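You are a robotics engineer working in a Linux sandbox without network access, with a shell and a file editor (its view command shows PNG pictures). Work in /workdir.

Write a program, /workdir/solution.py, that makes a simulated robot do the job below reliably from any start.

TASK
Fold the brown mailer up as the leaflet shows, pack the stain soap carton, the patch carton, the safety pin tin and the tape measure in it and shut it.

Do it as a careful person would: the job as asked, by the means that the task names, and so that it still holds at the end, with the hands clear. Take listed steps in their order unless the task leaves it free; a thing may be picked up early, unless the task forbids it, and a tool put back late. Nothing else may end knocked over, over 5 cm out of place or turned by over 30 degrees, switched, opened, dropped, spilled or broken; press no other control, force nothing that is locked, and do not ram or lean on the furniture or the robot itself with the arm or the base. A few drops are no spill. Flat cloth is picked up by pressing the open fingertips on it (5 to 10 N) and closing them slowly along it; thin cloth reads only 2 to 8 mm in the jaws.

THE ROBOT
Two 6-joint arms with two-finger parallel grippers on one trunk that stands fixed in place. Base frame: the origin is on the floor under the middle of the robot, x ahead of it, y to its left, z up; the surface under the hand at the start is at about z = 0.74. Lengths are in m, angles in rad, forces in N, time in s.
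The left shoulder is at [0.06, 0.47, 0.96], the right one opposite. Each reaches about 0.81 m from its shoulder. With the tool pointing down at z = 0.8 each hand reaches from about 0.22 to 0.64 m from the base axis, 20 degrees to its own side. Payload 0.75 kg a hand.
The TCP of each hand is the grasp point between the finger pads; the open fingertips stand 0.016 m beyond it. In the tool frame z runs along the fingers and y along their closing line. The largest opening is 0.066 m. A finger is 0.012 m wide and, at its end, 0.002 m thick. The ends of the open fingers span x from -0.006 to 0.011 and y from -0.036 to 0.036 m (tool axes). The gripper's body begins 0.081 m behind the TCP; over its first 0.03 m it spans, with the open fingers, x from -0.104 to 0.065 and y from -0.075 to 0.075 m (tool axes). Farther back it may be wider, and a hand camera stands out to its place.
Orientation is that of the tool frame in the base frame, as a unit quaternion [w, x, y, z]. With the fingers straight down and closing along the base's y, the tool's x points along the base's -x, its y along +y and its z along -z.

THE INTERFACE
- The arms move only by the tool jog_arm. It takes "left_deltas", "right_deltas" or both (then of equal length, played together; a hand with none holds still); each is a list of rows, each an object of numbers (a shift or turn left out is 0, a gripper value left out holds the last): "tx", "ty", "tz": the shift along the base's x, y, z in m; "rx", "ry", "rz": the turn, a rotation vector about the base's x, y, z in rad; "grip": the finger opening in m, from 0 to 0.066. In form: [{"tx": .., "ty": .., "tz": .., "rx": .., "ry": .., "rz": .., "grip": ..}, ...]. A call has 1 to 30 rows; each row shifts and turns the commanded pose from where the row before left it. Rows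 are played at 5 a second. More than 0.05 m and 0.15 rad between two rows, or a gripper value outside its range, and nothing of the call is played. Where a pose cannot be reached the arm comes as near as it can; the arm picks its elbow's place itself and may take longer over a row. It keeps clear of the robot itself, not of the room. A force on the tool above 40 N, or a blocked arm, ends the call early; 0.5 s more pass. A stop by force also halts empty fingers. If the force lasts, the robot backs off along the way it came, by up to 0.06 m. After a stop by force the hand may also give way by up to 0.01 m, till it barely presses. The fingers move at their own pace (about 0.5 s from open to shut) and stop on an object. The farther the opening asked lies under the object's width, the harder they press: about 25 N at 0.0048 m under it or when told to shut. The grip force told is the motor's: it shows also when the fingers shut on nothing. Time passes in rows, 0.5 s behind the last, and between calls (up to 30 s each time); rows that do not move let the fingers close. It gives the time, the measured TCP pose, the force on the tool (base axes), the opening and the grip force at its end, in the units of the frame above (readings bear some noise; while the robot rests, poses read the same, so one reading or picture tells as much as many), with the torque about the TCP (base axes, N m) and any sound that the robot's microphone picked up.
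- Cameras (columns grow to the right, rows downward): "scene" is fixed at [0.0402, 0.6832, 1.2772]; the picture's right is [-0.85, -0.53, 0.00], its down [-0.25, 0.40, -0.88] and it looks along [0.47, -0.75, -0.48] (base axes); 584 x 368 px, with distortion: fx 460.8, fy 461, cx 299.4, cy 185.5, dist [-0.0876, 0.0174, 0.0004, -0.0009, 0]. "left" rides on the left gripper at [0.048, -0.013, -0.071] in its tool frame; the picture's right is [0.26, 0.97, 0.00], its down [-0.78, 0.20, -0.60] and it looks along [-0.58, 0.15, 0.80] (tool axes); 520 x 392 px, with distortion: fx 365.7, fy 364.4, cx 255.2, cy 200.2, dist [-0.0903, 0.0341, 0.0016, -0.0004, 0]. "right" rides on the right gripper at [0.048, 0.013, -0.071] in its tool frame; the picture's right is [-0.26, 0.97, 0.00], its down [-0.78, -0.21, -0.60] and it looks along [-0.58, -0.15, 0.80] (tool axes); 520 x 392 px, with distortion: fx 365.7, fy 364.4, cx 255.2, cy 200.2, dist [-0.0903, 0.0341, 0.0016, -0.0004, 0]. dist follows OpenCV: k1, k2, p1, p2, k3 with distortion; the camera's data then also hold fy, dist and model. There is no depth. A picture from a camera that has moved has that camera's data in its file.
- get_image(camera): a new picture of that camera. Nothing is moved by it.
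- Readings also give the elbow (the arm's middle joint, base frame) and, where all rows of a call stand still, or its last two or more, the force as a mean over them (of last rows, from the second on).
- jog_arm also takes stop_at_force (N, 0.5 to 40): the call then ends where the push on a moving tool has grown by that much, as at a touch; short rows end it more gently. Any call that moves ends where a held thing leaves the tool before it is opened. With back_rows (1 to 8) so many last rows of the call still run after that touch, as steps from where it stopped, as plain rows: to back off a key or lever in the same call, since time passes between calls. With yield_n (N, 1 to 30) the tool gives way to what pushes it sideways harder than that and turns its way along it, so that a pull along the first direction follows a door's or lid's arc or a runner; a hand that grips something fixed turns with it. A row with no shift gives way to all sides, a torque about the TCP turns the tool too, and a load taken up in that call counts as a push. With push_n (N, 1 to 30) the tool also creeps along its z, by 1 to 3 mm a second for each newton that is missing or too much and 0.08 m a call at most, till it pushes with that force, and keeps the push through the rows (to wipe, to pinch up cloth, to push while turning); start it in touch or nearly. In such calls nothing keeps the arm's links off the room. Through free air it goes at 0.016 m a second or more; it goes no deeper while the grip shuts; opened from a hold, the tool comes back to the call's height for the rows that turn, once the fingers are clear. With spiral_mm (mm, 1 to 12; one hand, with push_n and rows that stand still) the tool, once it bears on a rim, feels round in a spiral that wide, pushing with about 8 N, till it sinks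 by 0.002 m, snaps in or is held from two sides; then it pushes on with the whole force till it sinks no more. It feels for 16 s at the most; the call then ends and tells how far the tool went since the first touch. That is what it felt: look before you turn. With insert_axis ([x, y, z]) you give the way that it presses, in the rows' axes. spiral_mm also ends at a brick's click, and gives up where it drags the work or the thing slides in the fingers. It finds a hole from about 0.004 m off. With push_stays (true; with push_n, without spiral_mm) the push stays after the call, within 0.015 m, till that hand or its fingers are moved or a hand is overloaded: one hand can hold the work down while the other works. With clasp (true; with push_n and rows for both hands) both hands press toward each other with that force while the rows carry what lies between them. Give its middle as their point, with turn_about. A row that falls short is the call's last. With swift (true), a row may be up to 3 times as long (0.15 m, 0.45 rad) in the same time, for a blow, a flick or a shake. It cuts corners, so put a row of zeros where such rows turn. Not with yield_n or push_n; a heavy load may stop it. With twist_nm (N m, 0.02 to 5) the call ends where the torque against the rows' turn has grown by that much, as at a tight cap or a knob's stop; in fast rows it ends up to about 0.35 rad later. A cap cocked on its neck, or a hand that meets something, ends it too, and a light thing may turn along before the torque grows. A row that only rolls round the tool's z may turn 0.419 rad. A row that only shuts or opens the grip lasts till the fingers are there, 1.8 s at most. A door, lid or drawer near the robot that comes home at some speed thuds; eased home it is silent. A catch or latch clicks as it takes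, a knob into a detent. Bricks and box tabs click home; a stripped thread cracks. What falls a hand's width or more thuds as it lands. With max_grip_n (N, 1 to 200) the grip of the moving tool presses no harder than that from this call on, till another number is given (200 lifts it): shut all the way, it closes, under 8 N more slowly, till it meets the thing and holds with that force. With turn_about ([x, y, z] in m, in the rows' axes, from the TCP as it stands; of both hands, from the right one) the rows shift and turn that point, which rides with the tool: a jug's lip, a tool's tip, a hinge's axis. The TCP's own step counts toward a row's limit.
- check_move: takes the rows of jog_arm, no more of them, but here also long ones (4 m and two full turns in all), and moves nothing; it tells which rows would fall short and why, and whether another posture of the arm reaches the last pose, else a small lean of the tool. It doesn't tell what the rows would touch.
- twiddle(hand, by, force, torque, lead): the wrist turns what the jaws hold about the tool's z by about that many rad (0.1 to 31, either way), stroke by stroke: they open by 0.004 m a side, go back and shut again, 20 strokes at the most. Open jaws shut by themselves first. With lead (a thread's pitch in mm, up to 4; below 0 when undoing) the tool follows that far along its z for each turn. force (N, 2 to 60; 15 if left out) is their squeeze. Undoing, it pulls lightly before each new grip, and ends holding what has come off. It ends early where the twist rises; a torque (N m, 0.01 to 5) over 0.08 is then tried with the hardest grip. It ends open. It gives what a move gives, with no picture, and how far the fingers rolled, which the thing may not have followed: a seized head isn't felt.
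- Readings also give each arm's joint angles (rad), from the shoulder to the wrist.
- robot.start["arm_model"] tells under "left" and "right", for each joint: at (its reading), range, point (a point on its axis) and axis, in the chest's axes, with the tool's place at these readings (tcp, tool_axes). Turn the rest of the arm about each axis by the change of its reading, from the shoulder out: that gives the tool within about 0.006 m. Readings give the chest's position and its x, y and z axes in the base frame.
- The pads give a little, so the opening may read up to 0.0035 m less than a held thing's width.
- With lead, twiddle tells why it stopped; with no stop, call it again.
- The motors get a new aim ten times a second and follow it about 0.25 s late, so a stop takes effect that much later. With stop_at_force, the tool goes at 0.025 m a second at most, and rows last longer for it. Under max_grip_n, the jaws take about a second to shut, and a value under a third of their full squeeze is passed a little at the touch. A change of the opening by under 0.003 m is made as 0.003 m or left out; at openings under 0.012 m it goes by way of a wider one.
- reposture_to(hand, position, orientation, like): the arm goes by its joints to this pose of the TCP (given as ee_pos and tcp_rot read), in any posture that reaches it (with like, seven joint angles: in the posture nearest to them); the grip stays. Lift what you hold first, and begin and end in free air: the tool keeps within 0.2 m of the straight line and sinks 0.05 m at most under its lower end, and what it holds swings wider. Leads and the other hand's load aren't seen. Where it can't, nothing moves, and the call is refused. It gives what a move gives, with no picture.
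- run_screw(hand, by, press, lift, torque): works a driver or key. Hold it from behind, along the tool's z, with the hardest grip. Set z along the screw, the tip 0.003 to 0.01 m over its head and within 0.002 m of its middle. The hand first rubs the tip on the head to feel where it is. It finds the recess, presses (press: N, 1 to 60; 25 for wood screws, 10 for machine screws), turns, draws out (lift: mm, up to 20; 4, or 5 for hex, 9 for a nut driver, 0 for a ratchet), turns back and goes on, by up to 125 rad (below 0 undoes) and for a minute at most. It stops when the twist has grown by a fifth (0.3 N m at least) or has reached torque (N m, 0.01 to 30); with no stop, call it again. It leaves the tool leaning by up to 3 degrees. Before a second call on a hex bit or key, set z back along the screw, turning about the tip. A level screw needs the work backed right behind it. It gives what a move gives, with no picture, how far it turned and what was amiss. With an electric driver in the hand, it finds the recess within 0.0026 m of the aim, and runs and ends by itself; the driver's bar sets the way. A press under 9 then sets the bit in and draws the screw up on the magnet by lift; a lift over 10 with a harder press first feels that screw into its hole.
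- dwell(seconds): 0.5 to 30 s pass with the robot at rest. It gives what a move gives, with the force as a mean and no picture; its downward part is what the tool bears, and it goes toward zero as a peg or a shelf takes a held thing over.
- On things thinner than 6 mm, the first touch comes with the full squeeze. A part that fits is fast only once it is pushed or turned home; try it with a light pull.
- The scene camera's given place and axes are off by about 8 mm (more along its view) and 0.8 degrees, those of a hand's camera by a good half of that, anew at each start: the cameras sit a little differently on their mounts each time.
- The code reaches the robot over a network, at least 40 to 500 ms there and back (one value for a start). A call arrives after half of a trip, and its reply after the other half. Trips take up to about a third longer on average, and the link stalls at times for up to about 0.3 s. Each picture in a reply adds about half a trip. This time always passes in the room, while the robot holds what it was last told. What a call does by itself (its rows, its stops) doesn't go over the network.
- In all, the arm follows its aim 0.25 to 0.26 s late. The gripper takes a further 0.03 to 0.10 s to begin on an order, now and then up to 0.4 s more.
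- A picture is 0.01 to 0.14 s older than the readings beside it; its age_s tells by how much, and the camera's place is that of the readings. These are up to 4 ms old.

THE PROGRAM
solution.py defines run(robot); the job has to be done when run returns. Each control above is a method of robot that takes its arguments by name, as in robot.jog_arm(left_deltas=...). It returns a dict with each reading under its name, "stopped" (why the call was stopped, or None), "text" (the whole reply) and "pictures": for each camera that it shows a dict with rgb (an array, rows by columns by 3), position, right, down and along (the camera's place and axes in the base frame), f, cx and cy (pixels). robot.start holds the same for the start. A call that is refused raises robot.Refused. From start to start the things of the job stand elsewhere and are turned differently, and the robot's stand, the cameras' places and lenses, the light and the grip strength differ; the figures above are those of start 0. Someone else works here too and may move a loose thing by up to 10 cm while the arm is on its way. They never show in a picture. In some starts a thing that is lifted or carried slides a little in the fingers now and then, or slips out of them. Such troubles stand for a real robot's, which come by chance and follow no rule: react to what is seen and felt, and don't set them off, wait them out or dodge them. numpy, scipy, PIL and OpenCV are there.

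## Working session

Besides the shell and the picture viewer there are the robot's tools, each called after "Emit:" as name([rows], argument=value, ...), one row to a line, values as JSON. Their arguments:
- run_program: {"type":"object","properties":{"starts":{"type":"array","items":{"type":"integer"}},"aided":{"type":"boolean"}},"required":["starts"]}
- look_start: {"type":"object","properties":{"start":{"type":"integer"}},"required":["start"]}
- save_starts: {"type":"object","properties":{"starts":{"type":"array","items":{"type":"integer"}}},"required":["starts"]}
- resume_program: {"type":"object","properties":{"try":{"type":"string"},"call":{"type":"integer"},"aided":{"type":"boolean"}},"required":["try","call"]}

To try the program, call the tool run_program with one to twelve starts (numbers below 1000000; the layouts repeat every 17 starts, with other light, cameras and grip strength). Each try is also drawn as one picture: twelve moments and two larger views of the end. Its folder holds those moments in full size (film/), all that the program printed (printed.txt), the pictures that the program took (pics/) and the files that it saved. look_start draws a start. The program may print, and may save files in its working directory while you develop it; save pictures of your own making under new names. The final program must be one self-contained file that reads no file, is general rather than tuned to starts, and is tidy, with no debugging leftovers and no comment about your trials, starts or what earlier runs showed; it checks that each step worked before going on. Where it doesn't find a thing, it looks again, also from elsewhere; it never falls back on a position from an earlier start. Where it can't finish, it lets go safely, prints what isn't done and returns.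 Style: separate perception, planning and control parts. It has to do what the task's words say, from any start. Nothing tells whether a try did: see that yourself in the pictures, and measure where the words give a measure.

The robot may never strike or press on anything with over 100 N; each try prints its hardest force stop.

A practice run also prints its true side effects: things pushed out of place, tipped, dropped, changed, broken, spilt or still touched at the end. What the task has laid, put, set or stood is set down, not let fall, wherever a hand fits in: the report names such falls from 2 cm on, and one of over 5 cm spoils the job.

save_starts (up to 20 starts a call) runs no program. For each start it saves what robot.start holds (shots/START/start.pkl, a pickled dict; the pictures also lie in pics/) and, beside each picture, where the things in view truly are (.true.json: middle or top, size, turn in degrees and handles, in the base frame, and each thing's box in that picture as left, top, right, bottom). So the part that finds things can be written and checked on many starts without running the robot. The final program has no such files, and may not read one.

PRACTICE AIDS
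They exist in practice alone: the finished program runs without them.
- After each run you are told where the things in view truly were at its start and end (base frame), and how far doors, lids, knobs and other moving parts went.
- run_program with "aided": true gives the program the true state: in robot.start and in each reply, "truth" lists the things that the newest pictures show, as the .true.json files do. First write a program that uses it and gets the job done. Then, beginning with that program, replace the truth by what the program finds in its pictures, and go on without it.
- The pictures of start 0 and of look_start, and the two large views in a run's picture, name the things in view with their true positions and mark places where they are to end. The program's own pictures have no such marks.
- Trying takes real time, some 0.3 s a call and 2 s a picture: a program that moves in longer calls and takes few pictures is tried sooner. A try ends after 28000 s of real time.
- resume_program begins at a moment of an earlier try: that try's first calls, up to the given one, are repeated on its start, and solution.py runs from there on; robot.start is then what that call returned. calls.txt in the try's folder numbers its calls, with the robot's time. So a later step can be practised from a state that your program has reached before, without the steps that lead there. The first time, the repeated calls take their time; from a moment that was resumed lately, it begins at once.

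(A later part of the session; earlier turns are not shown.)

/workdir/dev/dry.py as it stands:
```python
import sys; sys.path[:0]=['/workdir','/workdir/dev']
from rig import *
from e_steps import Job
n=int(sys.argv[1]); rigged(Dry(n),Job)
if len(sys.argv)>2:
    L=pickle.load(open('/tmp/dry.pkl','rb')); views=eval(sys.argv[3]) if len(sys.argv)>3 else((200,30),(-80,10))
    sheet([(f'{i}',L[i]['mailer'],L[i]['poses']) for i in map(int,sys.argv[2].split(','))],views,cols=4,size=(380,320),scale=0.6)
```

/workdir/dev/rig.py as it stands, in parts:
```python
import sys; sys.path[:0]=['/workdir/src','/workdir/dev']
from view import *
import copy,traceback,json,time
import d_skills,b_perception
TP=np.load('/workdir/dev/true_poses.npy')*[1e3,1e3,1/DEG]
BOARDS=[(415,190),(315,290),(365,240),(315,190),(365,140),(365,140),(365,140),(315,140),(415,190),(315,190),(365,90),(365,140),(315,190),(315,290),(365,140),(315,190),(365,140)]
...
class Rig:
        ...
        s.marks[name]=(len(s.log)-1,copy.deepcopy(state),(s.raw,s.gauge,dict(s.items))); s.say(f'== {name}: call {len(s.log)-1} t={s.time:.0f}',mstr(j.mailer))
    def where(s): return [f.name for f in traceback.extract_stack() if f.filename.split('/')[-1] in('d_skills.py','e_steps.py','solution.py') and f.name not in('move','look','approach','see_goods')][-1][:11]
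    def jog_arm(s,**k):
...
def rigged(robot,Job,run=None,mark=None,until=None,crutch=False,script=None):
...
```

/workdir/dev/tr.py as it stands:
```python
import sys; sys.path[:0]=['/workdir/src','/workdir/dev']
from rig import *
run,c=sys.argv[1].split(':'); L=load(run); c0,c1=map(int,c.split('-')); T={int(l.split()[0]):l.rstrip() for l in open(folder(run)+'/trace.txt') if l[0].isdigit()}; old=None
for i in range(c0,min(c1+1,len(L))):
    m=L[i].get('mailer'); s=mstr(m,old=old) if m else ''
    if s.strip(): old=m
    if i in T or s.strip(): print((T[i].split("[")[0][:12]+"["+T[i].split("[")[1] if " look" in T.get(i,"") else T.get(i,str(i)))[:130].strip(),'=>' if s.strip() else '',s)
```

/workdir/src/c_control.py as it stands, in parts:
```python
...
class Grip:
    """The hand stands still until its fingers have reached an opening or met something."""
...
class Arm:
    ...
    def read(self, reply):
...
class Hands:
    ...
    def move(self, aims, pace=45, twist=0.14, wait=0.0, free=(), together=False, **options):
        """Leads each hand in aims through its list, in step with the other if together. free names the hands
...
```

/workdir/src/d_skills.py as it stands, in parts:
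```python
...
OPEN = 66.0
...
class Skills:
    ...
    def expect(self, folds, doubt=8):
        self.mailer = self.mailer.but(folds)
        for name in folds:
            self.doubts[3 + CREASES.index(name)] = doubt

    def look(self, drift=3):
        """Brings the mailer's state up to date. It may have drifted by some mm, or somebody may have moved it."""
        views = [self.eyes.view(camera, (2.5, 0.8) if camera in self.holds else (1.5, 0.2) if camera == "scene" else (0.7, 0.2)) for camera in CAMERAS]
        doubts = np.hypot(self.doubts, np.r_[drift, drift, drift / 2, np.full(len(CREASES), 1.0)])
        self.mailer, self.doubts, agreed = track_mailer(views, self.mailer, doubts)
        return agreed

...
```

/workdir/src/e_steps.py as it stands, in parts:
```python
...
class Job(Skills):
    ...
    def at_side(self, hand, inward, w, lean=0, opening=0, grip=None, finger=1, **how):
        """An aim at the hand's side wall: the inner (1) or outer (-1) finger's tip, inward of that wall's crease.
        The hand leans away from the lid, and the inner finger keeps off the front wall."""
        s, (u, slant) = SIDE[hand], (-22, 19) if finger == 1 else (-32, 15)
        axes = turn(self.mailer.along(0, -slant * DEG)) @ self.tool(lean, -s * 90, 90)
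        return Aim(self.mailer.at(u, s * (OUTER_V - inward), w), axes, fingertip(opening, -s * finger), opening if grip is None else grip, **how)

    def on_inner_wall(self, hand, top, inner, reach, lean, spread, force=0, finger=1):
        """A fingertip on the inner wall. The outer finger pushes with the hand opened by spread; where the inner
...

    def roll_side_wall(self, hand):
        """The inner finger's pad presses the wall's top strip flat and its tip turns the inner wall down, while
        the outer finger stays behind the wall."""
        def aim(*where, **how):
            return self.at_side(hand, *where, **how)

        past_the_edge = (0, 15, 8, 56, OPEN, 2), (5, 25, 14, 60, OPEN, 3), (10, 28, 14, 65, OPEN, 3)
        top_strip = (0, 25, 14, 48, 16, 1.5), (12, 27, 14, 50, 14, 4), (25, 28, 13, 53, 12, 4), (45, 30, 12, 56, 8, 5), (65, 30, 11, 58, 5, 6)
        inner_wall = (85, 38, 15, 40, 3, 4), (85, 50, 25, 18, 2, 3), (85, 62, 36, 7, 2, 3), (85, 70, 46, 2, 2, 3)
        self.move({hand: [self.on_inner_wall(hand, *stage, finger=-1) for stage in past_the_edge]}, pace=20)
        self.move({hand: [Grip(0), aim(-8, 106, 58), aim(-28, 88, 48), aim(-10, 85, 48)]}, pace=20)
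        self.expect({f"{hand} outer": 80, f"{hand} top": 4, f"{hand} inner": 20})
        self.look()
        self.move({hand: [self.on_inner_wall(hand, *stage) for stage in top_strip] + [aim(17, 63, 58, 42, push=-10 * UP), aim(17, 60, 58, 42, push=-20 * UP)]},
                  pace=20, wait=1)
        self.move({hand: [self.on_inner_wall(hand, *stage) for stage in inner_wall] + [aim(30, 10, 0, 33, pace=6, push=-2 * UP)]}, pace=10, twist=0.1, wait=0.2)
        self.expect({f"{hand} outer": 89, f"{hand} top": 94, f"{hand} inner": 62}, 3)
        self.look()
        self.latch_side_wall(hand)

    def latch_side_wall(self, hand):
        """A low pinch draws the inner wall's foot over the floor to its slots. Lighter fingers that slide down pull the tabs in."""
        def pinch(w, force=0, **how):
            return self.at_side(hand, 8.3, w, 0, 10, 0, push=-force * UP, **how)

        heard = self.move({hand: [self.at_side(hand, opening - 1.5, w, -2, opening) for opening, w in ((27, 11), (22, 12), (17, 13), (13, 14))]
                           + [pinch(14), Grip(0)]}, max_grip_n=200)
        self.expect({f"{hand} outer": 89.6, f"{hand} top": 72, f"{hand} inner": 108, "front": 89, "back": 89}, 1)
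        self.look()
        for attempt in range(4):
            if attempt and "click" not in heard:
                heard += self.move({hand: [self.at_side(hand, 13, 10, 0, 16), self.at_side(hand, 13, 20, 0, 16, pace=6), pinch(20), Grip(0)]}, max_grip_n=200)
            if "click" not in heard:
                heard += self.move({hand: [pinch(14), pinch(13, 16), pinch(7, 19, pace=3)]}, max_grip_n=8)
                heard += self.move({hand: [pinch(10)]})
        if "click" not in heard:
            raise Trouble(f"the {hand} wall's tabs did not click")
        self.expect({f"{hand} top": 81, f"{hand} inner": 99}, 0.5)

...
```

```bash
cd /workdir && python - <<'E'
s=open('src/e_steps.py').read()
a=s.index('    def roll_side_wall'); b=s.index('    def latch_side_wall')
print(s[a:b])
new='''    def roll_side_wall(self, hand):
        """The inner fingertip pushes close to the creases, so that the wall's top strip folds first, and then turns
        the inner wall down. The outer finger stays behind the wall."""
        def aim(*where, **how):
            return self.at_side(hand, *where, **how)

        past_the_edge = (0, 15, 8, 56, OPEN, 2), (5, 25, 14, 60, OPEN, 3), (10, 28, 14, 65, OPEN, 3)
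        top_strip = (0, 25, 14, 44, 16, 1.5), (12, 27, 14, 42, 14, 4), (25, 28, 14, 39, 12, 4), (45, 30, 14, 35, 8, 4), (65, 32, 14, 28, 5, 4), (85, 35, 15, 20, 3, 4)
        inner_wall = (85, 50, 25, 14, 2, 3), (85, 62, 36, 7, 2, 3), (85, 70, 46, 2, 2, 3)
        self.move({hand: [self.on_inner_wall(hand, *stage, finger=-1) for stage in past_the_edge]}, pace=20)
        self.move({hand: [Grip(0), aim(-8, 106, 58), aim(-28, 88, 48), aim(-10, 85, 46)]}, pace=20)
        self.look()
        self.move({hand: [self.on_inner_wall(hand, *stage) for stage in top_strip]}, pace=20, wait=1)
        self.move({hand: [self.on_inner_wall(hand, *stage) for stage in inner_wall] + [aim(30, 10, 0, 33, pace=6, push=-2 * UP)]}, pace=10, twist=0.1, wait=0.2)
        self.expect({f"{hand} outer": 89, f"{hand} top": 94, f"{hand} inner": 62}, 3)
        self.look()
        self.latch_side_wall(hand)

'''
open('/tmp/old_roll.txt','w').write(s[a:b]); open('/tmp/new_roll.txt','w').write(new)
E
python dev/tr.py 68.7:183-212; python dev/tr.py 69.7:183-205
```

```text
    def roll_side_wall(self, hand):
        """The inner finger's pad presses the wall's top strip flat and its tip turns the inner wall down, while
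        the outer finger stays behind the wall."""
        def aim(*where, **how):
            return self.at_side(hand, *where, **how)

        past_the_edge = (0, 15, 8, 56, OPEN, 2), (5, 25, 14, 60, OPEN, 3), (10, 28, 14, 65, OPEN, 3)
        top_strip = (0, 25, 14, 48, 16, 1.5), (12, 27, 14, 50, 14, 4), (25, 28, 13, 53, 12, 4), (45, 30, 12, 56, 8, 5), (65, 30, 11, 58, 5, 6)
        inner_wall = (85, 38, 15, 40, 3, 4), (85, 50, 25, 18, 2, 3), (85, 62, 36, 7, 2, 3), (85, 70, 46, 2, 2, 3)
        self.move({hand: [self.on_inner_wall(hand, *stage, finger=-1) for stage in past_the_edge]}, pace=20)
        self.move({hand: [Grip(0), aim(-8, 106, 58), aim(-28, 88, 48), aim(-10, 85, 48)]}, pace=20)
        self.expect({f"{hand} outer": 80, f"{hand} top": 4, f"{hand} inner": 20})
        self.look()
        self.move({hand: [self.on_inner_wall(hand, *stage) for stage in top_strip] + [aim(17, 63, 58, 42, push=-10 * UP), aim(17, 60, 58, 42, push=-20 * UP)]},
                  pace=20, wait=1)
        self.move({hand: [self.on_inner_wall(hand, *stage) for stage in inner_wall] + [aim(30, 10, 0, 33, pace=6, push=-2 * UP)]}, pace=10, twist=0.1, wait=0.2)
        self.expect({f"{hand} outer": 89, f"{hand} top": 94, f"{hand} inner": 62}, 3)
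        self.look()
        self.latch_side_wall(hand)


183 => @392,-193,4.5 F=90 B=90 L=2 lfe=84 lbe=88 li=17 lw=-1 rfe=87 rbe=87 ro=42 ri=16
184   look @[476 0.90] d-0,2,0.1 dlbe=-6 drt=4 dri=-3  
185 raise_side_ R -38,-134,53 e1,-1,1 F1,-1,2 o66  
186 raise_side_ R -39,-87,83 e-1,-0,-0 F-1,-2,1 o66 => rfe=90 rbe=90 ro=90 rt=-2 ri=14
189   look @[315 0.90] dlbe=-3 drt=4  
190 roll_side_w R -40,-84,111 e-0,-3,-1 F-2,-3,3 o66 => rt=7 ri=25
191 roll_side_w R -32,-115,85 e0,-2,0 F2,-1,-3 o0 => ro=80 rt=3 ri=23
194   look @[299 0.88] dlbe=-3 dro=4 dri=-5  
195 roll_side_w R -32,-96,56 e-1,-1,1 F-1,0,2 o28 => ro=87 rt=79 ri=40
196 roll_side_w R -30,-90,13 e2,-1,3 F-3,-4,8 o32 g2 => ro=89 rt=98 ri=60
199   look @[334 0.89] dlbe=-3 drt=-4  
200 latch_side_ R -30,-101,15 e2,-1,1 F3,2,-2 o8 => @391,-192,4.2 L=2 lfe=86 ro=90 rt=69 ri=111
203   look @[304 0.90] d-2,-0,-0.0 dlbe=-4 drt=3 dri=-3  
204 latch_side_ R -29,-101,13 e3,-1,6 F-2,-2,33 o9 g8  
205 latch_side_ R -30,-101,14 e2,-1,4 F4,1,-2 o9 g9  
206 latch_side_ R -33,-99,20 e-1,1,0 F5,4,-6 o8 => @389,-190,3.9 tilt1 lfe=90 lbe=90
207 latch_side_ R -32,-100,14 e-0,-0,7 F-6,-1,38 o9 g9 => @389,-191,3.7 lfe=87 lbe=86
208 latch_side_ R -32,-100,14 e-0,-0,4 F-0,2,4 o9 g9  
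209 latch_side_ R -34,-99,19 e-2,1,-1 F3,4,-5 o8 => @389,-190,4.1 tilt1 lfe=89
210 latch_side_ R -32,-99,15 e-0,1,8 F-3,-2,8 o9 g8  stopped in row 6 (right hand): the force on the tool passed its limit at 44 N => lfe=88 lbe=86
183 => @392,-193,4.6 F=91 B=90 L=2 lfe=83 lbe=88 li=17 lw=-1 rfe=88 rbe=87 ro=38 ri=16
184   look @[477 0.91] dlbe=-4 drbe=3  
185 raise_side_ R -39,-135,49 e-1,-1,1 F0,-0,2 o66  
186 raise_side_ R -39,-87,83 e-1,0,-0 F-1,-2,1 o66 => rfe=90 rbe=90 ro=90 rt=-2 ri=14
189   look l[312 0.88] dlbe=-3 drt=4  
190 roll_side_w R -39,-84,112 e0,-3,-1 F-2,-2,3 o66 => ro=90 rt=7 ri=24
191 roll_side_w R -22,-115,85 e0,-1,0 F2,-1,-2 o0 => ro=80 rt=3 ri=23
194   look @[299 0.91] dlbe=-3 dri=-3  
195 roll_side_w R -20,-95,58 e0,1,3 F-3,0,5 o27 g2 => ro=90 rt=67 ri=46
196 roll_side_w R -22,-90,10 e0,0,0 F-2,-0,3 o34 => ro=89 rt=72 ri=86
199   look @[327 0.90] d-2,-1,-0.1 dlbe=-3 drt=21 dri=-24  
200 latch_side_ R -22,-98,15 e0,1,1 F3,4,-5 o8 => @390,-191,4.1 tilt1 lfe=88 rt=68 ri=112
201 => tilt1 
202 => tilt1 
203   look @[307 0.88] dlfe=-4 dlbe=-4 drt=4 dri=-4 => tilt1 
204 latch_side_ R -23,-102,10 e-1,-2,3 F-8,-4,29 o8 => @389,-191,3.4 lfe=87 lbe=85
205 latch_side_ R -23,-102,10 e-1,-2,0 F-1,-1,-2 o8  
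```

```bash
cd /workdir && python - <<'E'
s=open('src/e_steps.py').read()
new=open('/tmp/new_roll.txt').read().replace('''aim(-10, 85, 46)]}, pace=20)
''','''aim(-10, 85, 46)]}, pace=20)
        self.expect({f"{hand} outer": 80, f"{hand} top": 4, f"{hand} inner": 20})
''')
s=s.replace(open('/tmp/old_roll.txt').read(),new)
open('src/e_steps.py','w').write(s)
open('solution.py','w').write('''import sys; sys.path[:0]=['/workdir/src','/workdir/dev']
from rig import *
from e_steps import *
def run(robot): rigged(robot,Job)
''')
E
python dev/dry.py 2 | tail -3
```

```text
180 press_shut R -50,0,125 o66 r.fing-1~L:-3@4 
== press_shut: call 181 t=536 @346,-45,0.0 F=89 B=90 L=89 T=90 lfe=89 lbe=89 lo=90 lt=81 li=99 lw=89 rfe=89 rbe=89 ro=90 rt=81 ri=99 rw=89
done
```

Emit:
run_program(starts=[2,5,6,9,11,13], aided=true)

```text
start 2: the program ran to its end; ended at 550 s after 368 calls; force stops 0; side effects: none; picture: runs/072_start2/film.png
truly, at the start (base frame, m): brown mailer middle [0.296, -0.13, 0.741], turned -85.0 degrees; stain soap carton middle [0.303, 0.282, 0.757], turned 0.0 degrees; brown mailer inside top [0.3, -0.13, 0.743], turned -85.0 degrees; patch carton middle [0.425, 0.198, 0.756], turned 0.0 degrees; safety pin tin middle [0.303, 0.198, 0.757], turned -90.0 degrees; tape measure middle [0.427, 0.282, 0.756], turned 0.0 degrees; brown mailer left outer wall middle [0.283, 0.004, 0.741], turned to 0.0 degrees (shut 90.0, open 0.0); goods board middle [0.365, 0.24, 0.744], turned -90.0 degrees; brown mailer left wall top middle [0.28, 0.039, 0.741], turned to 0.0 degrees (shut 90.0, open 0.0); brown mailer front wall middle [0.199, -0.139, 0.741], turned to 0.0 degrees (shut 90.0, open 0.0); brown mailer left front ear middle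 [0.187, -0.01, 0.741], turned to -0.0 degrees (shut 90.0, open 0.0); brown mailer left back ear middle [0.38, 0.008, 0.741], turned to 0.0 degrees (shut 90.0, open 0.0); brown mailer back wall middle [0.394, -0.121, 0.741], turned to -0.0 degrees (shut 90.0, open 0.0); brown mailer left inner wall middle [0.277, 0.073, 0.741], turned to 0.0 degrees (shut 90.0, open 0.0); brown mailer right outer wall middle [0.309, -0.264, 0.741], turned to 0.0 degrees (shut 90.0, open 0.0); brown mailer left lid wing middle [0.48, 0.003, 0.741], turned to 0.0 degrees (shut 90.0, open 0.0)
truly, at the end (base frame, m): brown mailer right wall top middle [0.349, -0.143, 0.805], turned to 82.6 degrees (shut 90.0, open 0.0); brown mailer left wall top middle [0.347, 0.057, 0.805], turned to 80.9 degrees (shut 90.0, open 0.0); goods board middle [0.365, 0.24, 0.744], turned -90.0 degrees; brown mailer right outer wall middle [0.349, -0.147, 0.773], turned to 89.6 degrees (shut 90.0, open 0.0); brown mailer right lid wing middle [0.349, -0.136, 0.779], turned to 89.0 degrees (shut 90.0, open 0.0); brown mailer right inner wall middle [0.349, -0.14, 0.774], turned to 96.7 degrees (shut 90.0, open 0.0); brown mailer left outer wall middle [0.347, 0.06, 0.773], turned to 89.6 degrees (shut 90.0, open 0.0); brown mailer left lid wing middle [0.347, 0.049, 0.779], turned to 89.0 degrees (shut 90.0, open 0.0); brown mailer left inner wall middle [0.347, 0.053, 0.775], turned to 98.4 degrees (shut 90.0, open 0.0); brown mailer lid middle [0.349, -0.043, 0.802], turned to 90.9 degrees (shut 90.0, open 0.0); brown mailer front wall middle [0.281, -0.044, 0.773], turned to 89.2 degrees (shut 90.0, open 0.0); brown mailer tuck flap middle [0.284, -0.044, 0.772], turned to 88.7 degrees (shut 90.0,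 open 0.0); brown mailer back wall middle [0.414, -0.043, 0.773], turned to 91.1 degrees (shut 90.0, open 0.0)
truly, parts that move: brown mailer left outer wall turns from 90 (shut) to 0 (open) degrees: 0 at the start, -0.1 to 90.4 on the way, 89.6 at the end; brown mailer left wall top turns from 90 (shut) to 0 (open) degrees: 0 at the start, -0.5 to 98.3 on the way, 80.9 at the end; brown mailer front wall turns from 90 (shut) to 0 (open) degrees: 0 at the start, 0 to 135.5 on the way, 89.2 at the end; brown mailer left front ear turns from 90 (shut) to 0 (open) degrees: -0 at the start, -10.1 to 156.6 on the way, 89.6 at the end; brown mailer left back ear turns from 90 (shut) to 0 (open) degrees: 0 at the start, -12.2 to 151.8 on the way, 89.6 at the end; brown mailer back wall turns from 90 (shut) to 0 (open) degrees: -0 at the start, -0 to 91.2 on the way, 91.1 at the end; brown mailer left inner wall turns from 90 (shut) to 0 (open) degrees: 0 at the start, 0 to 110.5 on the way, 98.4 at the end; brown mailer right outer wall turns from 90 (shut) to 0 (open) degrees: 0 at the start, -0.1 to 90.4 on the way, 89.6 at the end
{'patch carton': array([ 7., 51.,  3.]), 'stain soap carton': array([-1., -7.,  3.]), 'safety pin tin': array([-25., -53.,   3.]), 'tape measure': array([ 32., -54.,   3.])}
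done

start 5: the program ran to its end; ended at 574 s after 361 calls; force stops 0; side effects: none; picture: runs/072_start5/film.png
truly, at the start (base frame, m): brown mailer middle [0.31, -0.204, 0.741], turned -84.0 degrees; stain soap carton middle [0.303, 0.182, 0.757], turned 0.0 degrees; brown mailer inside top [0.314, -0.204, 0.743], turned -84.0 degrees; patch carton middle [0.425, 0.098, 0.756], turned 0.0 degrees; safety pin tin middle [0.303, 0.098, 0.757], turned -90.0 degrees; tape measure middle [0.427, 0.182, 0.756], turned 0.0 degrees; goods board middle [0.365, 0.14, 0.744], turned -90.0 degrees; brown mailer left inner wall middle [0.289, -0.001, 0.741], turned to 0.0 degrees (shut 90.0, open 0.0); brown mailer back wall middle [0.408, -0.194, 0.741], turned to -0.0 degrees (shut 90.0, open 0.0); brown mailer left outer wall middle [0.296, -0.07, 0.741], turned to 0.0 degrees (shut 90.0, open 0.0); brown mailer front wall middle [0.213, -0.215, 0.741], turned to 0.0 degrees (shut 90.0, open 0.0); brown mailer left wall top middle [0.292, -0.035, 0.741], turned to 0.0 degrees (shut 90.0, open 0.0); brown mailer left back ear middle [0.393, -0.065, 0.741], turned to 0.0 degrees (shut 90.0, open 0.0); brown mailer left front ear middle [0.2, -0.085, 0.741], turned to -0.0 degrees (shut 90.0, open 0.0); brown mailer right outer wall middle [0.324, -0.339, 0.741], turned to 0.0 degrees (shut 90.0, open 0.0); brown mailer right back ear middle [0.42, -0.323, 0.741], turned to 0.0 degrees (shut 90.0, open 0.0)
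truly, at the end (base frame, m): brown mailer middle [0.369, -0.07, 0.741], turned -94.0 degrees; stain soap carton middle [0.382, -0.067, 0.752], turned -11.0 degrees; brown mailer inside top [0.373, -0.07, 0.743], turned -94.0 degrees; patch carton middle [0.362, -0.017, 0.751], turned -11.0 degrees; safety pin tin middle [0.343, -0.118, 0.752], turned -96.0 degrees; tape measure middle [0.4, -0.127, 0.751], turned -8.0 degrees; brown mailer right lid wing middle [0.401, -0.179, 0.868], turned to 51.6 degrees (shut 90.0, open 0.0); brown mailer left lid wing middle [0.415, 0.034, 0.868], turned to 51.2 degrees (shut 90.0, open 0.0); brown mailer right wall top middle [0.362, -0.17, 0.805], turned to 89.6 degrees (shut 90.0, open 0.0); brown mailer left wall top middle [0.375, 0.03, 0.805], turned to 89.6 degrees (shut 90.0, open 0.0); goods board middle [0.365, 0.14, 0.744], turned -90.0 degrees; brown mailer right outer wall middle [0.361, -0.173, 0.773], turned to 89.6 degrees (shut 90.0, open 0.0); brown mailer tuck flap middle [0.389, -0.071, 0.938], turned to 70.8 degrees (shut 90.0, open 0.0); brown mailer left front ear middle [0.339, 0.033, 0.772], turned to 89.6 degrees (shut 90.0, open 0.0); brown mailer left outer wall middle [0.376, 0.034, 0.773], turned to 89.6 degrees (shut 90.0, open 0.0); brown mailer right inner wall middle [0.362, -0.166, 0.774], turned to 89.7 degrees (shut 90.0, open 0.0)
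truly, parts that move: brown mailer left inner wall turns from 90 (shut) to 0 (open) degrees: 0 at the start, 0 to 111 on the way, 90.8 at the end; brown mailer back wall turns from 90 (shut) to 0 (open) degrees: -0 at the start, -0 to 91.2 on the way, 88.8 at the end; brown mailer left outer wall turns from 90 (shut) to 0 (open) degrees: 0 at the start, -0.1 to 90.4 on the way, 89.6 at the end; brown mailer front wall turns from 90 (shut) to 0 (open) degrees: 0 at the start, 0 to 137.3 on the way, 89.4 at the end; brown mailer left wall top turns from 90 (shut) to 0 (open) degrees: 0 at the start, -2.3 to 98.2 on the way, 89.6 at the end; brown mailer left back ear turns from 90 (shut) to 0 (open) degrees: 0 at the start, -13.5 to 159.9 on the way, 89.6 at the end; brown mailer left front ear turns from 90 (shut) to 0 (open) degrees: -0 at the start, -5.1 to 159.4 on the way, 89.6 at the end; brown mailer right outer wall turns from 90 (shut) to 0 (open) degrees: 0 at the start, -0.1 to 90.4 on the way, 89.6 at the end
{'patch carton': array([ 8., 50.,  3.]), 'stain soap carton': array([ 4., -5.,  3.]), 'safety pin tin': array([-25., -55.,   3.]), 'tape measure': array([ 32., -57.,   3.])}
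done

start 6: the program ran to its end; ended at 617 s after 325 calls; force stops 0; side effects: kit mailer flap is still touched; kit mailer left dust is still touched; picture: runs/072_start6/film.png
truly, at the start (base frame, m): brown mailer middle [0.299, -0.215, 0.741], turned -98.0 degrees; stain soap carton middle [0.303, 0.182, 0.757], turned 0.0 degrees; brown mailer inside top [0.303, -0.215, 0.743], turned -98.0 degrees; patch carton middle [0.425, 0.098, 0.756], turned 0.0 degrees; safety pin tin middle [0.303, 0.098, 0.757], turned -90.0 degrees; tape measure middle [0.427, 0.182, 0.756], turned 0.0 degrees; brown mailer back wall middle [0.396, -0.228, 0.741], turned to -0.0 degrees (shut 90.0, open 0.0); brown mailer left back ear middle [0.413, -0.1, 0.741], turned to 0.0 degrees (shut 90.0, open 0.0); brown mailer left outer wall middle [0.317, -0.081, 0.741], turned to 0.0 degrees (shut 90.0, open 0.0); brown mailer lid middle [0.491, -0.242, 0.741], turned to 0.0 degrees (shut 90.0, open 0.0); brown mailer left lid wing middle [0.509, -0.127, 0.741], turned to 0.0 degrees (shut 90.0, open 0.0); brown mailer left wall top middle [0.322, -0.046, 0.741], turned to 0.0 degrees (shut 90.0, open 0.0); brown mailer left inner wall middle [0.327, -0.012, 0.741], turned to 0.0 degrees (shut 90.0, open 0.0); brown mailer front wall middle [0.202, -0.201, 0.741], turned to 0.0 degrees (shut 90.0, open 0.0); brown mailer right back ear middle [0.376, -0.357, 0.741], turned to 0.0 degrees (shut 90.0, open 0.0); brown mailer left front ear middle [0.221, -0.073, 0.741], turned to -0.0 degrees (shut 90.0, open 0.0)
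truly, at the end (base frame, m): brown mailer middle [0.359, -0.061, 0.742], turned -88.0 degrees; patch carton middle [0.36, -0.009, 0.752], turned 0.0 degrees; safety pin tin middle [0.336, -0.114, 0.753], turned -87.0 degrees; brown mailer left lid wing middle [0.359, 0.032, 0.839], turned to 89.6 degrees (shut 90.0, open 0.0); brown mailer left wall top middle [0.355, 0.04, 0.805], turned to 80.6 degrees (shut 90.0, open 0.0); brown mailer tuck flap middle [0.32, -0.061, 0.924], turned to -0.6 degrees (shut 90.0, open 0.0); brown mailer left front ear middle [0.318, 0.038, 0.772], turned to 89.6 degrees (shut 90.0, open 0.0); brown mailer left inner wall middle [0.355, 0.036, 0.775], turned to 98.6 degrees (shut 90.0, open 0.0); brown mailer right lid wing middle [0.366, -0.153, 0.84], turned to 87.1 degrees (shut 90.0, open 0.0); brown mailer left outer wall middle [0.355, 0.043, 0.773], turned to 89.6 degrees (shut 90.0, open 0.0); brown mailer lid middle [0.381, -0.059, 0.854], turned to 40.0 degrees (shut 90.0, open 0.0); brown mailer right wall top middle [0.362, -0.16, 0.806], turned to 82.2 degrees (shut 90.0, open 0.0); brown mailer front wall middle [0.292, -0.063, 0.773], turned to 89.4 degrees (shut 90.0, open 0.0); brown mailer right inner wall middle [0.362, -0.157, 0.776], turned to 97.0 degrees (shut 90.0, open 0.0); brown mailer right outer wall middle [0.362, -0.164, 0.775], turned to 89.6 degrees (shut 90.0, open 0.0); brown mailer back wall middle [0.424, -0.058, 0.774], turned to 91.2 degrees (shut 90.0, open 0.0)
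truly, parts that move: brown mailer back wall turns from 90 (shut) to 0 (open) degrees: -0 at the start, -0 to 91.2 on the way, 91.2 at the end; brown mailer left back ear turns from 90 (shut) to 0 (open) degrees: 0 at the start, -12.5 to 155.7 on the way, 89.6 at the end; brown mailer left outer wall turns from 90 (shut) to 0 (open) degrees: 0 at the start, -0.1 to 90.4 on the way, 89.6 at the end; brown mailer lid turns from 90 (shut) to 0 (open) degrees: 0 at the start, -7.3 to 40 on the way, 40 at the end; brown mailer left lid wing turns from 90 (shut) to 0 (open) degrees: 0 at the start, -5.7 to 95 on the way, 89.6 at the end; brown mailer left wall top turns from 90 (shut) to 0 (open) degrees: 0 at the start, -0.7 to 98.3 on the way, 80.6 at the end; brown mailer left inner wall turns from 90 (shut) to 0 (open) degrees: 0 at the start, 0 to 109.1 on the way, 98.6 at the end; brown mailer front wall turns from 90 (shut) to 0 (open) degrees: 0 at the start, 0 to 136.2 on the way, 89.4 at the end
{'patch carton': array([ 1., 50.,  3.]), 'stain soap carton': array([-1., -3.,  3.]), 'safety pin tin': array([-25., -50.,   3.]), 'tape measure': array([ 31., -52.,   3.])}
call 325   self.goal).max() if aim.by_joints else 0
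                    ~~~~~~~~~~~~~~~~~^^^^^^^^^^^^^^^^^^^^^
  File "/workdir/src/c_control.py", line 102, in readings_for
    raise Trouble(f"the {self.hand} hand cannot reach {np.round(place)}")
c_control.Trouble: the left hand cannot reach [305. 137. 932.]

start 9: the program ran to its end; ended at 567 s after 375 calls; force stops 0; side effects: none; picture: runs/072_start9/film.png
truly, at the start (base frame, m): brown mailer middle [0.248, -0.172, 0.741], turned -87.0 degrees; stain soap carton middle [0.253, 0.232, 0.757], turned 0.0 degrees; brown mailer inside top [0.252, -0.172, 0.743], turned -87.0 degrees; patch carton middle [0.375, 0.148, 0.756], turned 0.0 degrees; safety pin tin middle [0.253, 0.148, 0.757], turned -90.0 degrees; tape measure middle [0.377, 0.232, 0.756], turned 0.0 degrees; brown mailer left back ear middle [0.338, -0.037, 0.741], turned to 0.0 degrees (shut 90.0, open 0.0); brown mailer back wall middle [0.346, -0.167, 0.741], turned to -0.0 degrees (shut 90.0, open 0.0); brown mailer left lid wing middle [0.438, -0.047, 0.741], turned to 0.0 degrees (shut 90.0, open 0.0); brown mailer left outer wall middle [0.241, -0.037, 0.741], turned to 0.0 degrees (shut 90.0, open 0.0); brown mailer left wall top middle [0.24, -0.002, 0.741], turned to 0.0 degrees (shut 90.0, open 0.0); brown mailer lid middle [0.442, -0.162, 0.741], turned to 0.0 degrees (shut 90.0, open 0.0); brown mailer left inner wall middle [0.238, 0.032, 0.741], turned to 0.0 degrees (shut 90.0, open 0.0); brown mailer tuck flap middle [0.535, -0.158, 0.741], turned to -0.0 degrees (shut 90.0, open 0.0); brown mailer front wall middle [0.15, -0.177, 0.741], turned to 0.0 degrees (shut 90.0, open 0.0); brown mailer right back ear middle [0.351, -0.297, 0.741], turned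 to 0.0 degrees (shut 90.0, open 0.0)
truly, at the end (base frame, m): brown mailer right wall top middle [0.345, -0.137, 0.805], turned to 81.4 degrees (shut 90.0, open 0.0); brown mailer left wall top middle [0.357, 0.063, 0.805], turned to 80.6 degrees (shut 90.0, open 0.0); goods board middle [0.315, 0.19, 0.744], turned -90.0 degrees; brown mailer right outer wall middle [0.345, -0.141, 0.773], turned to 89.6 degrees (shut 90.0, open 0.0); brown mailer right lid wing middle [0.345, -0.13, 0.779], turned to 89.0 degrees (shut 90.0, open 0.0); brown mailer right inner wall middle [0.345, -0.134, 0.774], turned to 97.9 degrees (shut 90.0, open 0.0); brown mailer left outer wall middle [0.358, 0.066, 0.773], turned to 89.6 degrees (shut 90.0, open 0.0); brown mailer left lid wing middle [0.357, 0.055, 0.779], turned to 89.0 degrees (shut 90.0, open 0.0); brown mailer left inner wall middle [0.357, 0.059, 0.775], turned to 98.7 degrees (shut 90.0, open 0.0); brown mailer lid middle [0.352, -0.037, 0.802], turned to 91.1 degrees (shut 90.0, open 0.0); brown mailer front wall middle [0.284, -0.033, 0.773], turned to 89.2 degrees (shut 90.0, open 0.0); brown mailer tuck flap middle [0.287, -0.033, 0.772], turned to 88.5 degrees (shut 90.0, open 0.0); brown mailer back wall middle [0.417, -0.042, 0.773], turned to 90.9 degrees (shut 90.0, open 0.0); mailer leaflet middle [0.743, -0.196, 0.873], turned -99.0 degrees
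truly, parts that move: brown mailer left back ear turns from 90 (shut) to 0 (open) degrees: 0 at the start, -11.9 to 161.5 on the way, 89.6 at the end; brown mailer back wall turns from 90 (shut) to 0 (open) degrees: -0 at the start, -0 to 91.2 on the way, 90.9 at the end; brown mailer left lid wing turns from 90 (shut) to 0 (open) degrees: 0 at the start, -5 to 97 on the way, 89 at the end; brown mailer left outer wall turns from 90 (shut) to 0 (open) degrees: 0 at the start, -0.1 to 90.4 on the way, 89.6 at the end; brown mailer left wall top turns from 90 (shut) to 0 (open) degrees: 0 at the start, -1.3 to 98 on the way, 80.6 at the end; brown mailer lid turns from 90 (shut) to 0 (open) degrees: 0 at the start, -7 to 91.1 on the way, 91.1 at the end; brown mailer left inner wall turns from 90 (shut) to 0 (open) degrees: 0 at the start, 0 to 110.8 on the way, 98.7 at the end; brown mailer tuck flap turns from 90 (shut) to 0 (open) degrees: -0 at the start, -0.6 to 106.6 on the way, 88.5 at the end
{'patch carton': array([ 5., 50.,  3.]), 'stain soap carton': array([-1., -2.,  3.]), 'safety pin tin': array([-24., -54.,   3.]), 'tape measure': array([ 35., -54.,   3.])}
done

start 11: the program ran to its end; ended at 559 s after 365 calls; force stops 0; side effects: none; picture: runs/072_start11/film.png
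truly, at the start (base frame, m): brown mailer middle [0.308, -0.191, 0.741], turned -102.0 degrees; stain soap carton middle [0.303, 0.182, 0.757], turned 0.0 degrees; brown mailer inside top [0.311, -0.192, 0.743], turned -102.0 degrees; patch carton middle [0.425, 0.098, 0.756], turned 0.0 degrees; safety pin tin middle [0.303, 0.098, 0.757], turned -90.0 degrees; tape measure middle [0.427, 0.182, 0.756], turned 0.0 degrees; brown mailer left outer wall middle [0.335, -0.059, 0.741], turned to 0.0 degrees (shut 90.0, open 0.0); brown mailer front wall middle [0.212, -0.171, 0.741], turned to 0.0 degrees (shut 90.0, open 0.0); brown mailer back wall middle [0.404, -0.211, 0.741], turned to -0.0 degrees (shut 90.0, open 0.0); brown mailer left wall top middle [0.343, -0.025, 0.741], turned to 0.0 degrees (shut 90.0, open 0.0); brown mailer left front ear middle [0.24, -0.044, 0.741], turned to -0.0 degrees (shut 90.0, open 0.0); brown mailer left back ear middle [0.429, -0.084, 0.741], turned to 0.0 degrees (shut 90.0, open 0.0); goods board middle [0.365, 0.14, 0.744], turned -90.0 degrees; brown mailer left inner wall middle [0.35, 0.009, 0.741], turned to 0.0 degrees (shut 90.0, open 0.0); brown mailer right outer wall middle [0.28, -0.323, 0.741], turned to 0.0 degrees (shut 90.0, open 0.0); brown mailer right front ear middle [0.186, -0.298, 0.741], turned to -0.0 degrees (shut 90.0, open 0.0)
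truly, at the end (base frame, m): brown mailer right wall top middle [0.35, -0.162, 0.805], turned to 80.6 degrees (shut 90.0, open 0.0); brown mailer left wall top middle [0.349, 0.039, 0.805], turned to 81.2 degrees (shut 90.0, open 0.0); goods board middle [0.365, 0.14, 0.744], turned -90.0 degrees; brown mailer right outer wall middle [0.35, -0.165, 0.773], turned to 89.6 degrees (shut 90.0, open 0.0); brown mailer right lid wing middle [0.35, -0.154, 0.779], turned to 89.0 degrees (shut 90.0, open 0.0); brown mailer right inner wall middle [0.35, -0.158, 0.775], turned to 98.7 degrees (shut 90.0, open 0.0); brown mailer left outer wall middle [0.349, 0.042, 0.773], turned to 89.6 degrees (shut 90.0, open 0.0); brown mailer left lid wing middle [0.349, 0.031, 0.779], turned to 89.0 degrees (shut 90.0, open 0.0); brown mailer left inner wall middle [0.349, 0.035, 0.775], turned to 98.0 degrees (shut 90.0, open 0.0); brown mailer lid middle [0.35, -0.062, 0.802], turned to 90.9 degrees (shut 90.0, open 0.0); brown mailer front wall middle [0.283, -0.062, 0.773], turned to 89.2 degrees (shut 90.0, open 0.0); brown mailer tuck flap middle [0.286, -0.062, 0.772], turned to 88.7 degrees (shut 90.0, open 0.0); brown mailer back wall middle [0.415, -0.061, 0.773], turned to 91.1 degrees (shut 90.0, open 0.0)
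truly, parts that move: brown mailer left outer wall turns from 90 (shut) to 0 (open) degrees: 0 at the start, -0.1 to 90.4 on the way, 89.6 at the end; brown mailer front wall turns from 90 (shut) to 0 (open) degrees: 0 at the start, 0 to 135.5 on the way, 89.2 at the end; brown mailer back wall turns from 90 (shut) to 0 (open) degrees: -0 at the start, -0 to 91.2 on the way, 91.1 at the end; brown mailer left wall top turns from 90 (shut) to 0 (open) degrees: 0 at the start, -0.3 to 98.2 on the way, 81.2 at the end; brown mailer left front ear turns from 90 (shut) to 0 (open) degrees: -0 at the start, -10.6 to 158.5 on the way, 89.6 at the end; brown mailer left back ear turns from 90 (shut) to 0 (open) degrees: 0 at the start, -11.7 to 161.4 on the way, 89.6 at the end; brown mailer left inner wall turns from 90 (shut) to 0 (open) degrees: 0 at the start, 0 to 110 on the way, 98 at the end; brown mailer right outer wall turns from 90 (shut) to 0 (open) degrees: 0 at the start, -0.1 to 90.4 on the way, 89.6 at the end
{'patch carton': array([ 4., 52.,  3.]), 'stain soap carton': array([-3., -2.,  3.]), 'safety pin tin': array([-25., -53.,   3.]), 'tape measure': array([ 32., -55.,   3.])}
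done

start 13: the program ran to its end; ended at 372 s after 245 calls; force stops 1, the hardest at 42 N; side effects: kit mailer right side is still touched; kit mailer right inner is still touched; kit mailer left side is still touched; kit mailer left roll is still touched; kit mailer left inner is still touched; picture: runs/072_start13/film.png
truly, at the start (base frame, m): brown mailer middle [0.285, -0.07, 0.741], turned -90.0 degrees; stain soap carton middle [0.253, 0.332, 0.757], turned 0.0 degrees; brown mailer inside top [0.289, -0.07, 0.743], turned -90.0 degrees; patch carton middle [0.375, 0.248, 0.756], turned 0.0 degrees; safety pin tin middle [0.253, 0.248, 0.757], turned -90.0 degrees; tape measure middle [0.377, 0.332, 0.756], turned 0.0 degrees; brown mailer back wall middle [0.383, -0.07, 0.741], turned to -0.0 degrees (shut 90.0, open 0.0); brown mailer left back ear middle [0.382, 0.06, 0.741], turned to 0.0 degrees (shut 90.0, open 0.0); brown mailer left outer wall middle [0.285, 0.065, 0.741], turned to 0.0 degrees (shut 90.0, open 0.0); brown mailer left wall top middle [0.285, 0.1, 0.741], turned to 0.0 degrees (shut 90.0, open 0.0); brown mailer lid middle [0.479, -0.07, 0.741], turned to 0.0 degrees (shut 90.0, open 0.0); brown mailer left lid wing middle [0.481, 0.045, 0.741], turned to 0.0 degrees (shut 90.0, open 0.0); brown mailer left inner wall middle [0.285, 0.134, 0.741], turned to 0.0 degrees (shut 90.0, open 0.0); brown mailer front wall middle [0.187, -0.07, 0.741], turned to 0.0 degrees (shut 90.0, open 0.0); brown mailer left front ear middle [0.188, 0.06, 0.741], turned to -0.0 degrees (shut 90.0, open 0.0); brown mailer right back ear middle [0.382, -0.2, 0.741], turned to 0.0 degrees (shut 90.0, open 0.0)
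truly, at the end (base frame, m): brown mailer middle [0.383, -0.159, 0.742], turned -95.0 degrees; stain soap carton middle [0.253, 0.332, 0.757], turned 0.0 degrees; patch carton middle [0.375, 0.248, 0.756], turned 0.0 degrees; safety pin tin middle [0.253, 0.248, 0.757], turned -90.0 degrees; tape measure middle [0.377, 0.332, 0.756], turned 0.0 degrees; brown mailer left wall top middle [0.392, -0.054, 0.808], turned to -1.3 degrees (shut 90.0, open 0.0); brown mailer right front ear middle [0.338, -0.256, 0.773], turned to 89.8 degrees (shut 90.0, open 0.0); brown mailer right outer wall middle [0.375, -0.262, 0.774], turned to 90.3 degrees (shut 90.0, open 0.0); brown mailer right inner wall middle [0.375, -0.255, 0.775], turned to 100.7 degrees (shut 90.0, open 0.0); brown mailer left inner wall middle [0.392, -0.055, 0.842], turned to 5.4 degrees (shut 90.0, open 0.0); brown mailer left outer wall middle [0.392, -0.055, 0.773], turned to 88.6 degrees (shut 90.0, open 0.0); brown mailer right wall top middle [0.375, -0.258, 0.806], turned to 79.7 degrees (shut 90.0, open 0.0); brown mailer left back ear middle [0.428, -0.062, 0.772], turned to 89.5 degrees (shut 90.0, open 0.0); brown mailer left front ear middle [0.355, -0.056, 0.772], turned to 89.5 degrees (shut 90.0, open 0.0); brown mailer left lid wing middle [0.455, -0.049, 0.871], turned to -1.2 degrees (shut 90.0, open 0.0); brown mailer front wall middle [0.317, -0.154, 0.773], turned to 89.8 degrees (shut 90.0, open 0.0)
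truly, parts that move: brown mailer back wall turns from 90 (shut) to 0 (open) degrees: -0 at the start, -0 to 89.1 on the way, 89.1 at the end; brown mailer left back ear turns from 90 (shut) to 0 (open) degrees: 0 at the start, -11.4 to 155 on the way, 89.5 at the end; brown mailer left outer wall turns from 90 (shut) to 0 (open) degrees: 0 at the start, -0.1 to 91 on the way, 88.6 at the end; brown mailer left wall top turns from 90 (shut) to 0 (open) degrees: 0 at the start, -2.4 to 9.5 on the way, -1.3 at the end; brown mailer lid turns from 90 (shut) to 0 (open) degrees: 0 at the start, -1.7 to 9.1 on the way, 3.6 at the end; brown mailer left lid wing turns from 90 (shut) to 0 (open) degrees: 0 at the start, -10.4 to 1.4 on the way, -1.2 at the end; brown mailer left inner wall turns from 90 (shut) to 0 (open) degrees: 0 at the start, -43.9 to 46.3 on the way, 5.4 at the end; brown mailer front wall turns from 90 (shut) to 0 (open) degrees: 0 at the start, 0 to 135.7 on the way, 89.8 at the end
call 245  ~~~~~~~~~~~~~^^^^^^^^^^^^^^^^^
  File "/workdir/src/c_control.py", line 199, in move
    raise Trouble(reply["stopped"])
c_control.Trouble: stopped in row 6 (left hand): the force on the tool passed its limit at 42 N (the readings are from after the stop); the commanded pose is now the measured one
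```

```bash
cd /workdir && grep "==" runs/072_start5/trace.txt | cut -c1-50 | tr '\n' ';'; echo; python dev/tr.py 72.5:306-361; echo; python dev/tr.py 72.13:205-245
```

```text
== calibrate: call 39 t=59 @308,-204,6.1 ;== survey: call 41 t=68 @308,-204,6.1 ;== take_wing: call 59 t=97 @308,-204,6.2 F=-1 T=1 ;== raise_lid: call 71 t=113 @383,-199,1.7 B=38 L=3;== crease_front_wall: call 79 t=126 @382,-196,2.1 ;== overfold_back_wall: call 88 t=152 @382,-196,2.5;== pry_side_walls: call 115 t=185 @385,-197,3.2 F=;== overfold_front_wall: call 123 t=204 @385,-198,3;== fold_right_ears: call 155 t=253 @393,-197,6.0 F;== fold_left_ears: call 174 t=289 @393,-200,5.3 F=;== close_right_side: call 206 t=337 @391,-198,5.2 ;== close_left_side: call 241 t=375 @372,-144,0.9 F;== pack: call 312 t=480 @346,-63,0.6 F=88 B=88 L=2;== fold_wings: call 318 t=490 @350,-64,1.3 F=88 B=;== bend_tuck: call 337 t=530 @362,-66,-2.6 F=89 B=;== tuck_in: call 351 t=559 @362,-68,-2.4 F=89 B=89;== press_shut: call 361 t=573 @366,-69,-3.9 F=89 B;
306 pack L -25,246,218 e-1,1,-1 F-1,0,-2 o66 => @346,-63,0.5 F=90 B=89 lfe=90 lbe=90 lo=90 lt=80 li=99 rfe=90 rbe=90 ro=90 rt=81 ri=98 rw=-1
307 pack R -38,-80,167 e-1,2,0 F-2,-4,-1 o66  
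310   look l[747 0.97] dT=-3 dlfe=-6 drfe=-6 drbe=-5  
311   goods pat:353,-13,743 sta:351,-67,743 saf:322,-118,743 tap:379,-120,743  
312 pack R -31,-243,223 e-2,1,3 F4,2,-0 o66  
313 fold_wings L 70,124,157 e-0,-1,1 F0,-0,3 o41 | R 69,-125,158 e-2,0,1 F1,0,2 o40  
314 fold_wings L 42,89,157 e0,1,0 F-4,7,-1 o2 | R 42,-89,158 e0,-1,1 F-3,-4,2 o2 => @352,-64,1.3 L=-1 lw=95 rw=96
317   look @[383 0.99] d-2,0,0.0 dlfe=-6 drfe=-6 drbe=-5  
318 fold_wings L -19,91,113 e2,-0,5 F1,-0,3 o2 | R -19,-92,113 e2,-0,5 F0,0,5 o2 => @353,-64,1.3 B=91 L=40 lw=91 rw=92
319 bend_tuck R -120,-145,185 F-0,0,2 o44 => rw=87
320 bend_tuck R -40,-190,181 e0,-0,1 F1,-0,2 o44  
321 bend_tuck R -41,-132,201 e-0,-2,-0 F-3,-0,1 o44  
324   look @[473 0.99] dlfe=-6  
325 bend_tuck R -40,-74,182 e-2,-2,-2 F-2,-2,2 o2  
326 bend_tuck L -40,190,180 e-0,-0,-0 F-4,-7,1 o44 => @361,-66,-2.7 L=38 T=2 lw=87
329   look @[397 0.93] dT=-4 dlfe=-6 dlw=3 drw=5  
330 bend_tuck L -23,114,99 F-2,3,1 o66  
331 bend_tuck L -23,99,84 e-1,1,2 F-2,4,1 o66  
332 bend_tuck L -22,99,67 e-0,1,-1 F-0,2,21 o66  
333 bend_tuck R -42,-74,137 e-3,-2,-2 F-3,-5,4 o2 => L=43 T=95 lw=88
334 bend_tuck R -59,-119,154 e2,2,-2 F1,1,2 o30 => L=34 rw=86
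336 => T=50
337   look @[181 0.96] dlfe=-5 drw=6  
338 tuck_in R -16,-22,218 e-3,-1,-1 F-4,-6,1 o56 => B=87 L=2 T=69 lw=64 rw=52
341   look @[431 0.63] dL=34 dT=-19 dlfe=-4 dlt=-3 dlw=26 drw=40  
342 tuck_in R -16,-9,185 e1,-1,3 F-0,-2,5 o56 => L=-1 T=101 lw=62
343 tuck_in R -2,-3,132 e-2,2,0 F-5,-4,3 o56 => L=-3 T=151
344 tuck_in R -31,-6,77 e-1,-1,-1 F1,1,2 o56 => L=2 T=80 lw=64
347   look B[425 0.95] dL=3 dT=36 dlfe=-4 dlt=-3 dlw=25 drw=40  
348 tuck_in R -51,-16,51 e-8,-10,-17 F1,0,1 o66  
349 tuck_in R -46,-5,126 e-4,-0,-2 F0,-1,-4 o66 => L=-1 T=44 lw=62
350 tuck_in L -36,245,219 F-1,0,-2 o66 => @366,-69,-3.7 T=49 lw=51
351 tuck_in L -36,245,219 e1,1,-1 F0,0,-2 o66 => tilt1 
352 press_shut R -52,0,125 e-2,0,-0 F-3,-4,1 o66 => L=9 T=67
355   look @[805 0.70] dL=80 dT=24 dlfe=-5 dlt=-3 dlw=38 drfe=-8 drw=40  
356 press_shut R -39,2,78 e10,1,12 F-2,-1,31 o66 => @372,-70,-3.6 tilt11 B=80 L=24 T=77 lt=88 li=91 rt=88 ri=91
357 press_shut R -50,-0,123 e-0,-0,-2 F-0,-0,-3 o66 => @366,-69,-3.9 B=89 L=10 lt=90 rt=90 ri=90
358 press_shut R -9,-247,221 e2,-1,1 F4,2,-1 o66 => T=71
361   look L[974 0.74] dB=-3 dL=81 dT=19 dlfe=-5 dlt=-13 dli=10 dlw=38 drfe=-8 drt=-8 dri=9 drw=40  

205 => @389,-194,-1.3 F=89 B=87 L=4 lfe=82 lbe=83 li=20 lw=-1 rfe=90 rbe=90 ro=89 rt=98 ri=59 rw=-2
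206   look @[363 0.94] d0,-2,0.4 dF=-3 drt=-5 dri=3  
207 latch_side_ R -22,-96,14 e0,4,0 F3,4,-3 o9 g12 => @389,-192,-1.2 tilt1 lfe=85 lbe=85 ro=90 rt=70 ri=110
208 => tilt1 
209 => tilt1 
210   look @[366 0.90] => tilt1 
211 latch_side_ R -22,-100,7 e0,0,0 F-1,-1,18 o9 g15  heard: click, click => @388,-192,-1.6 lfe=84 lbe=82 rt=81 ri=100
212 latch_side_ R -22,-99,9 e-0,1,-1 F-0,0,-3 o9 g13 => tilt1 lfe=85 lbe=83
213 let_go_of_e L 7,132,120 e4,2,-3 F3,-3,-3 o46 => @388,-191,-1.3 tilt1 L=5 lfe=86 lbe=85
214 slide_to R -22,-98,12 e-0,2,0 F2,2,-3 o9 g13 => @378,-198,-0.8 tilt1 lt=1
215 => tilt1 
216 => tilt1 
217   look @[341 0.91] d2,-2,0.2 => tilt1 
218 scoop_side_ L -53,254,77 e-1,-1,1 F2,-2,-3 o65 => tilt1 L=4 lt=-0
219 => tilt1 
220 => tilt1 
221   look @[291 0.80] => tilt1 
222 scoop_side_ L -38,213,21 e-0,0,-0 F-1,3,1 o65 => tilt1 
223 scoop_side_ L -37,87,83 e2,0,-1 F-1,5,3 o66 g2 => @379,-206,-0.6 tilt3 B=88 lfe=89 lbe=88 lo=76 lt=-1 li=18
224 => tilt3 
225 => tilt3 
226   look @[288 0.85] dlt=3 => tilt3 
227 slide_to L -39,87,81 e-1,-0,-2 F1,-1,-5 o66 g2 | R -22,-104,12 e0,-4,-0 F-2,-4,2 o8 => @374,-150,-0.7 tilt2 L=5 lo=79 li=15
228 => tilt2 
229 => tilt2 
230   look @[300 0.88] d4,-3,0.2 dlfe=-4 dlt=3 dli=3 dro=-3 => tilt2 
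231 roll_side_w L -32,88,107 e8,6,-5 F0,5,2 o66 => @376,-154,-1.8 tilt2 L=4 lfe=90 lo=90 lt=2 li=12
232 roll_side_w L 1,123,106 e22,10,20 F-7,19,19 o3 => @393,-171,-9.2 L=5 lfe=104 lt=-2 li=-44
233 => lfe=106
234 => lbe=107
235   look @[261 0.92] d-10,16,1.1 dlfe=-22 dlbe=-21 dlo=-3 dlt=6 dli=64 dro=-3  
236 roll_side_w L -17,102,52 e3,6,-3 F-3,6,4 o27 => @373,-148,-1.7 lfe=90 lbe=90 lo=89 lt=1 li=-16
237 roll_side_w L 8,96,48 e29,7,38 F-6,17,24 o32 g2 => @383,-159,-6.4 lo=77 lt=10 li=26
240   look @[284 0.83] d-0,2,-0.4 dlfe=-4 dlbe=-5 dlo=10 dlt=84 dli=36 dlw=3 dro=-3  
241 latch_side_ L 8,104,55 e29,5,41 F5,-1,16 o2 => @383,-158,-5.6 lo=88 lt=-2 li=7
244   look @[264 0.92] dlfe=-4 dlbe=-7 dlt=74 dli=101 dlw=3  
245 latch_side_ L 8,103,55 e29,4,48 F-6,8,1 o3 g8  stopped in row 6 (left hand): the force on the tool passed its limit at 42 N (t => @383,-158,-4.6 lt=-1 li=5
```

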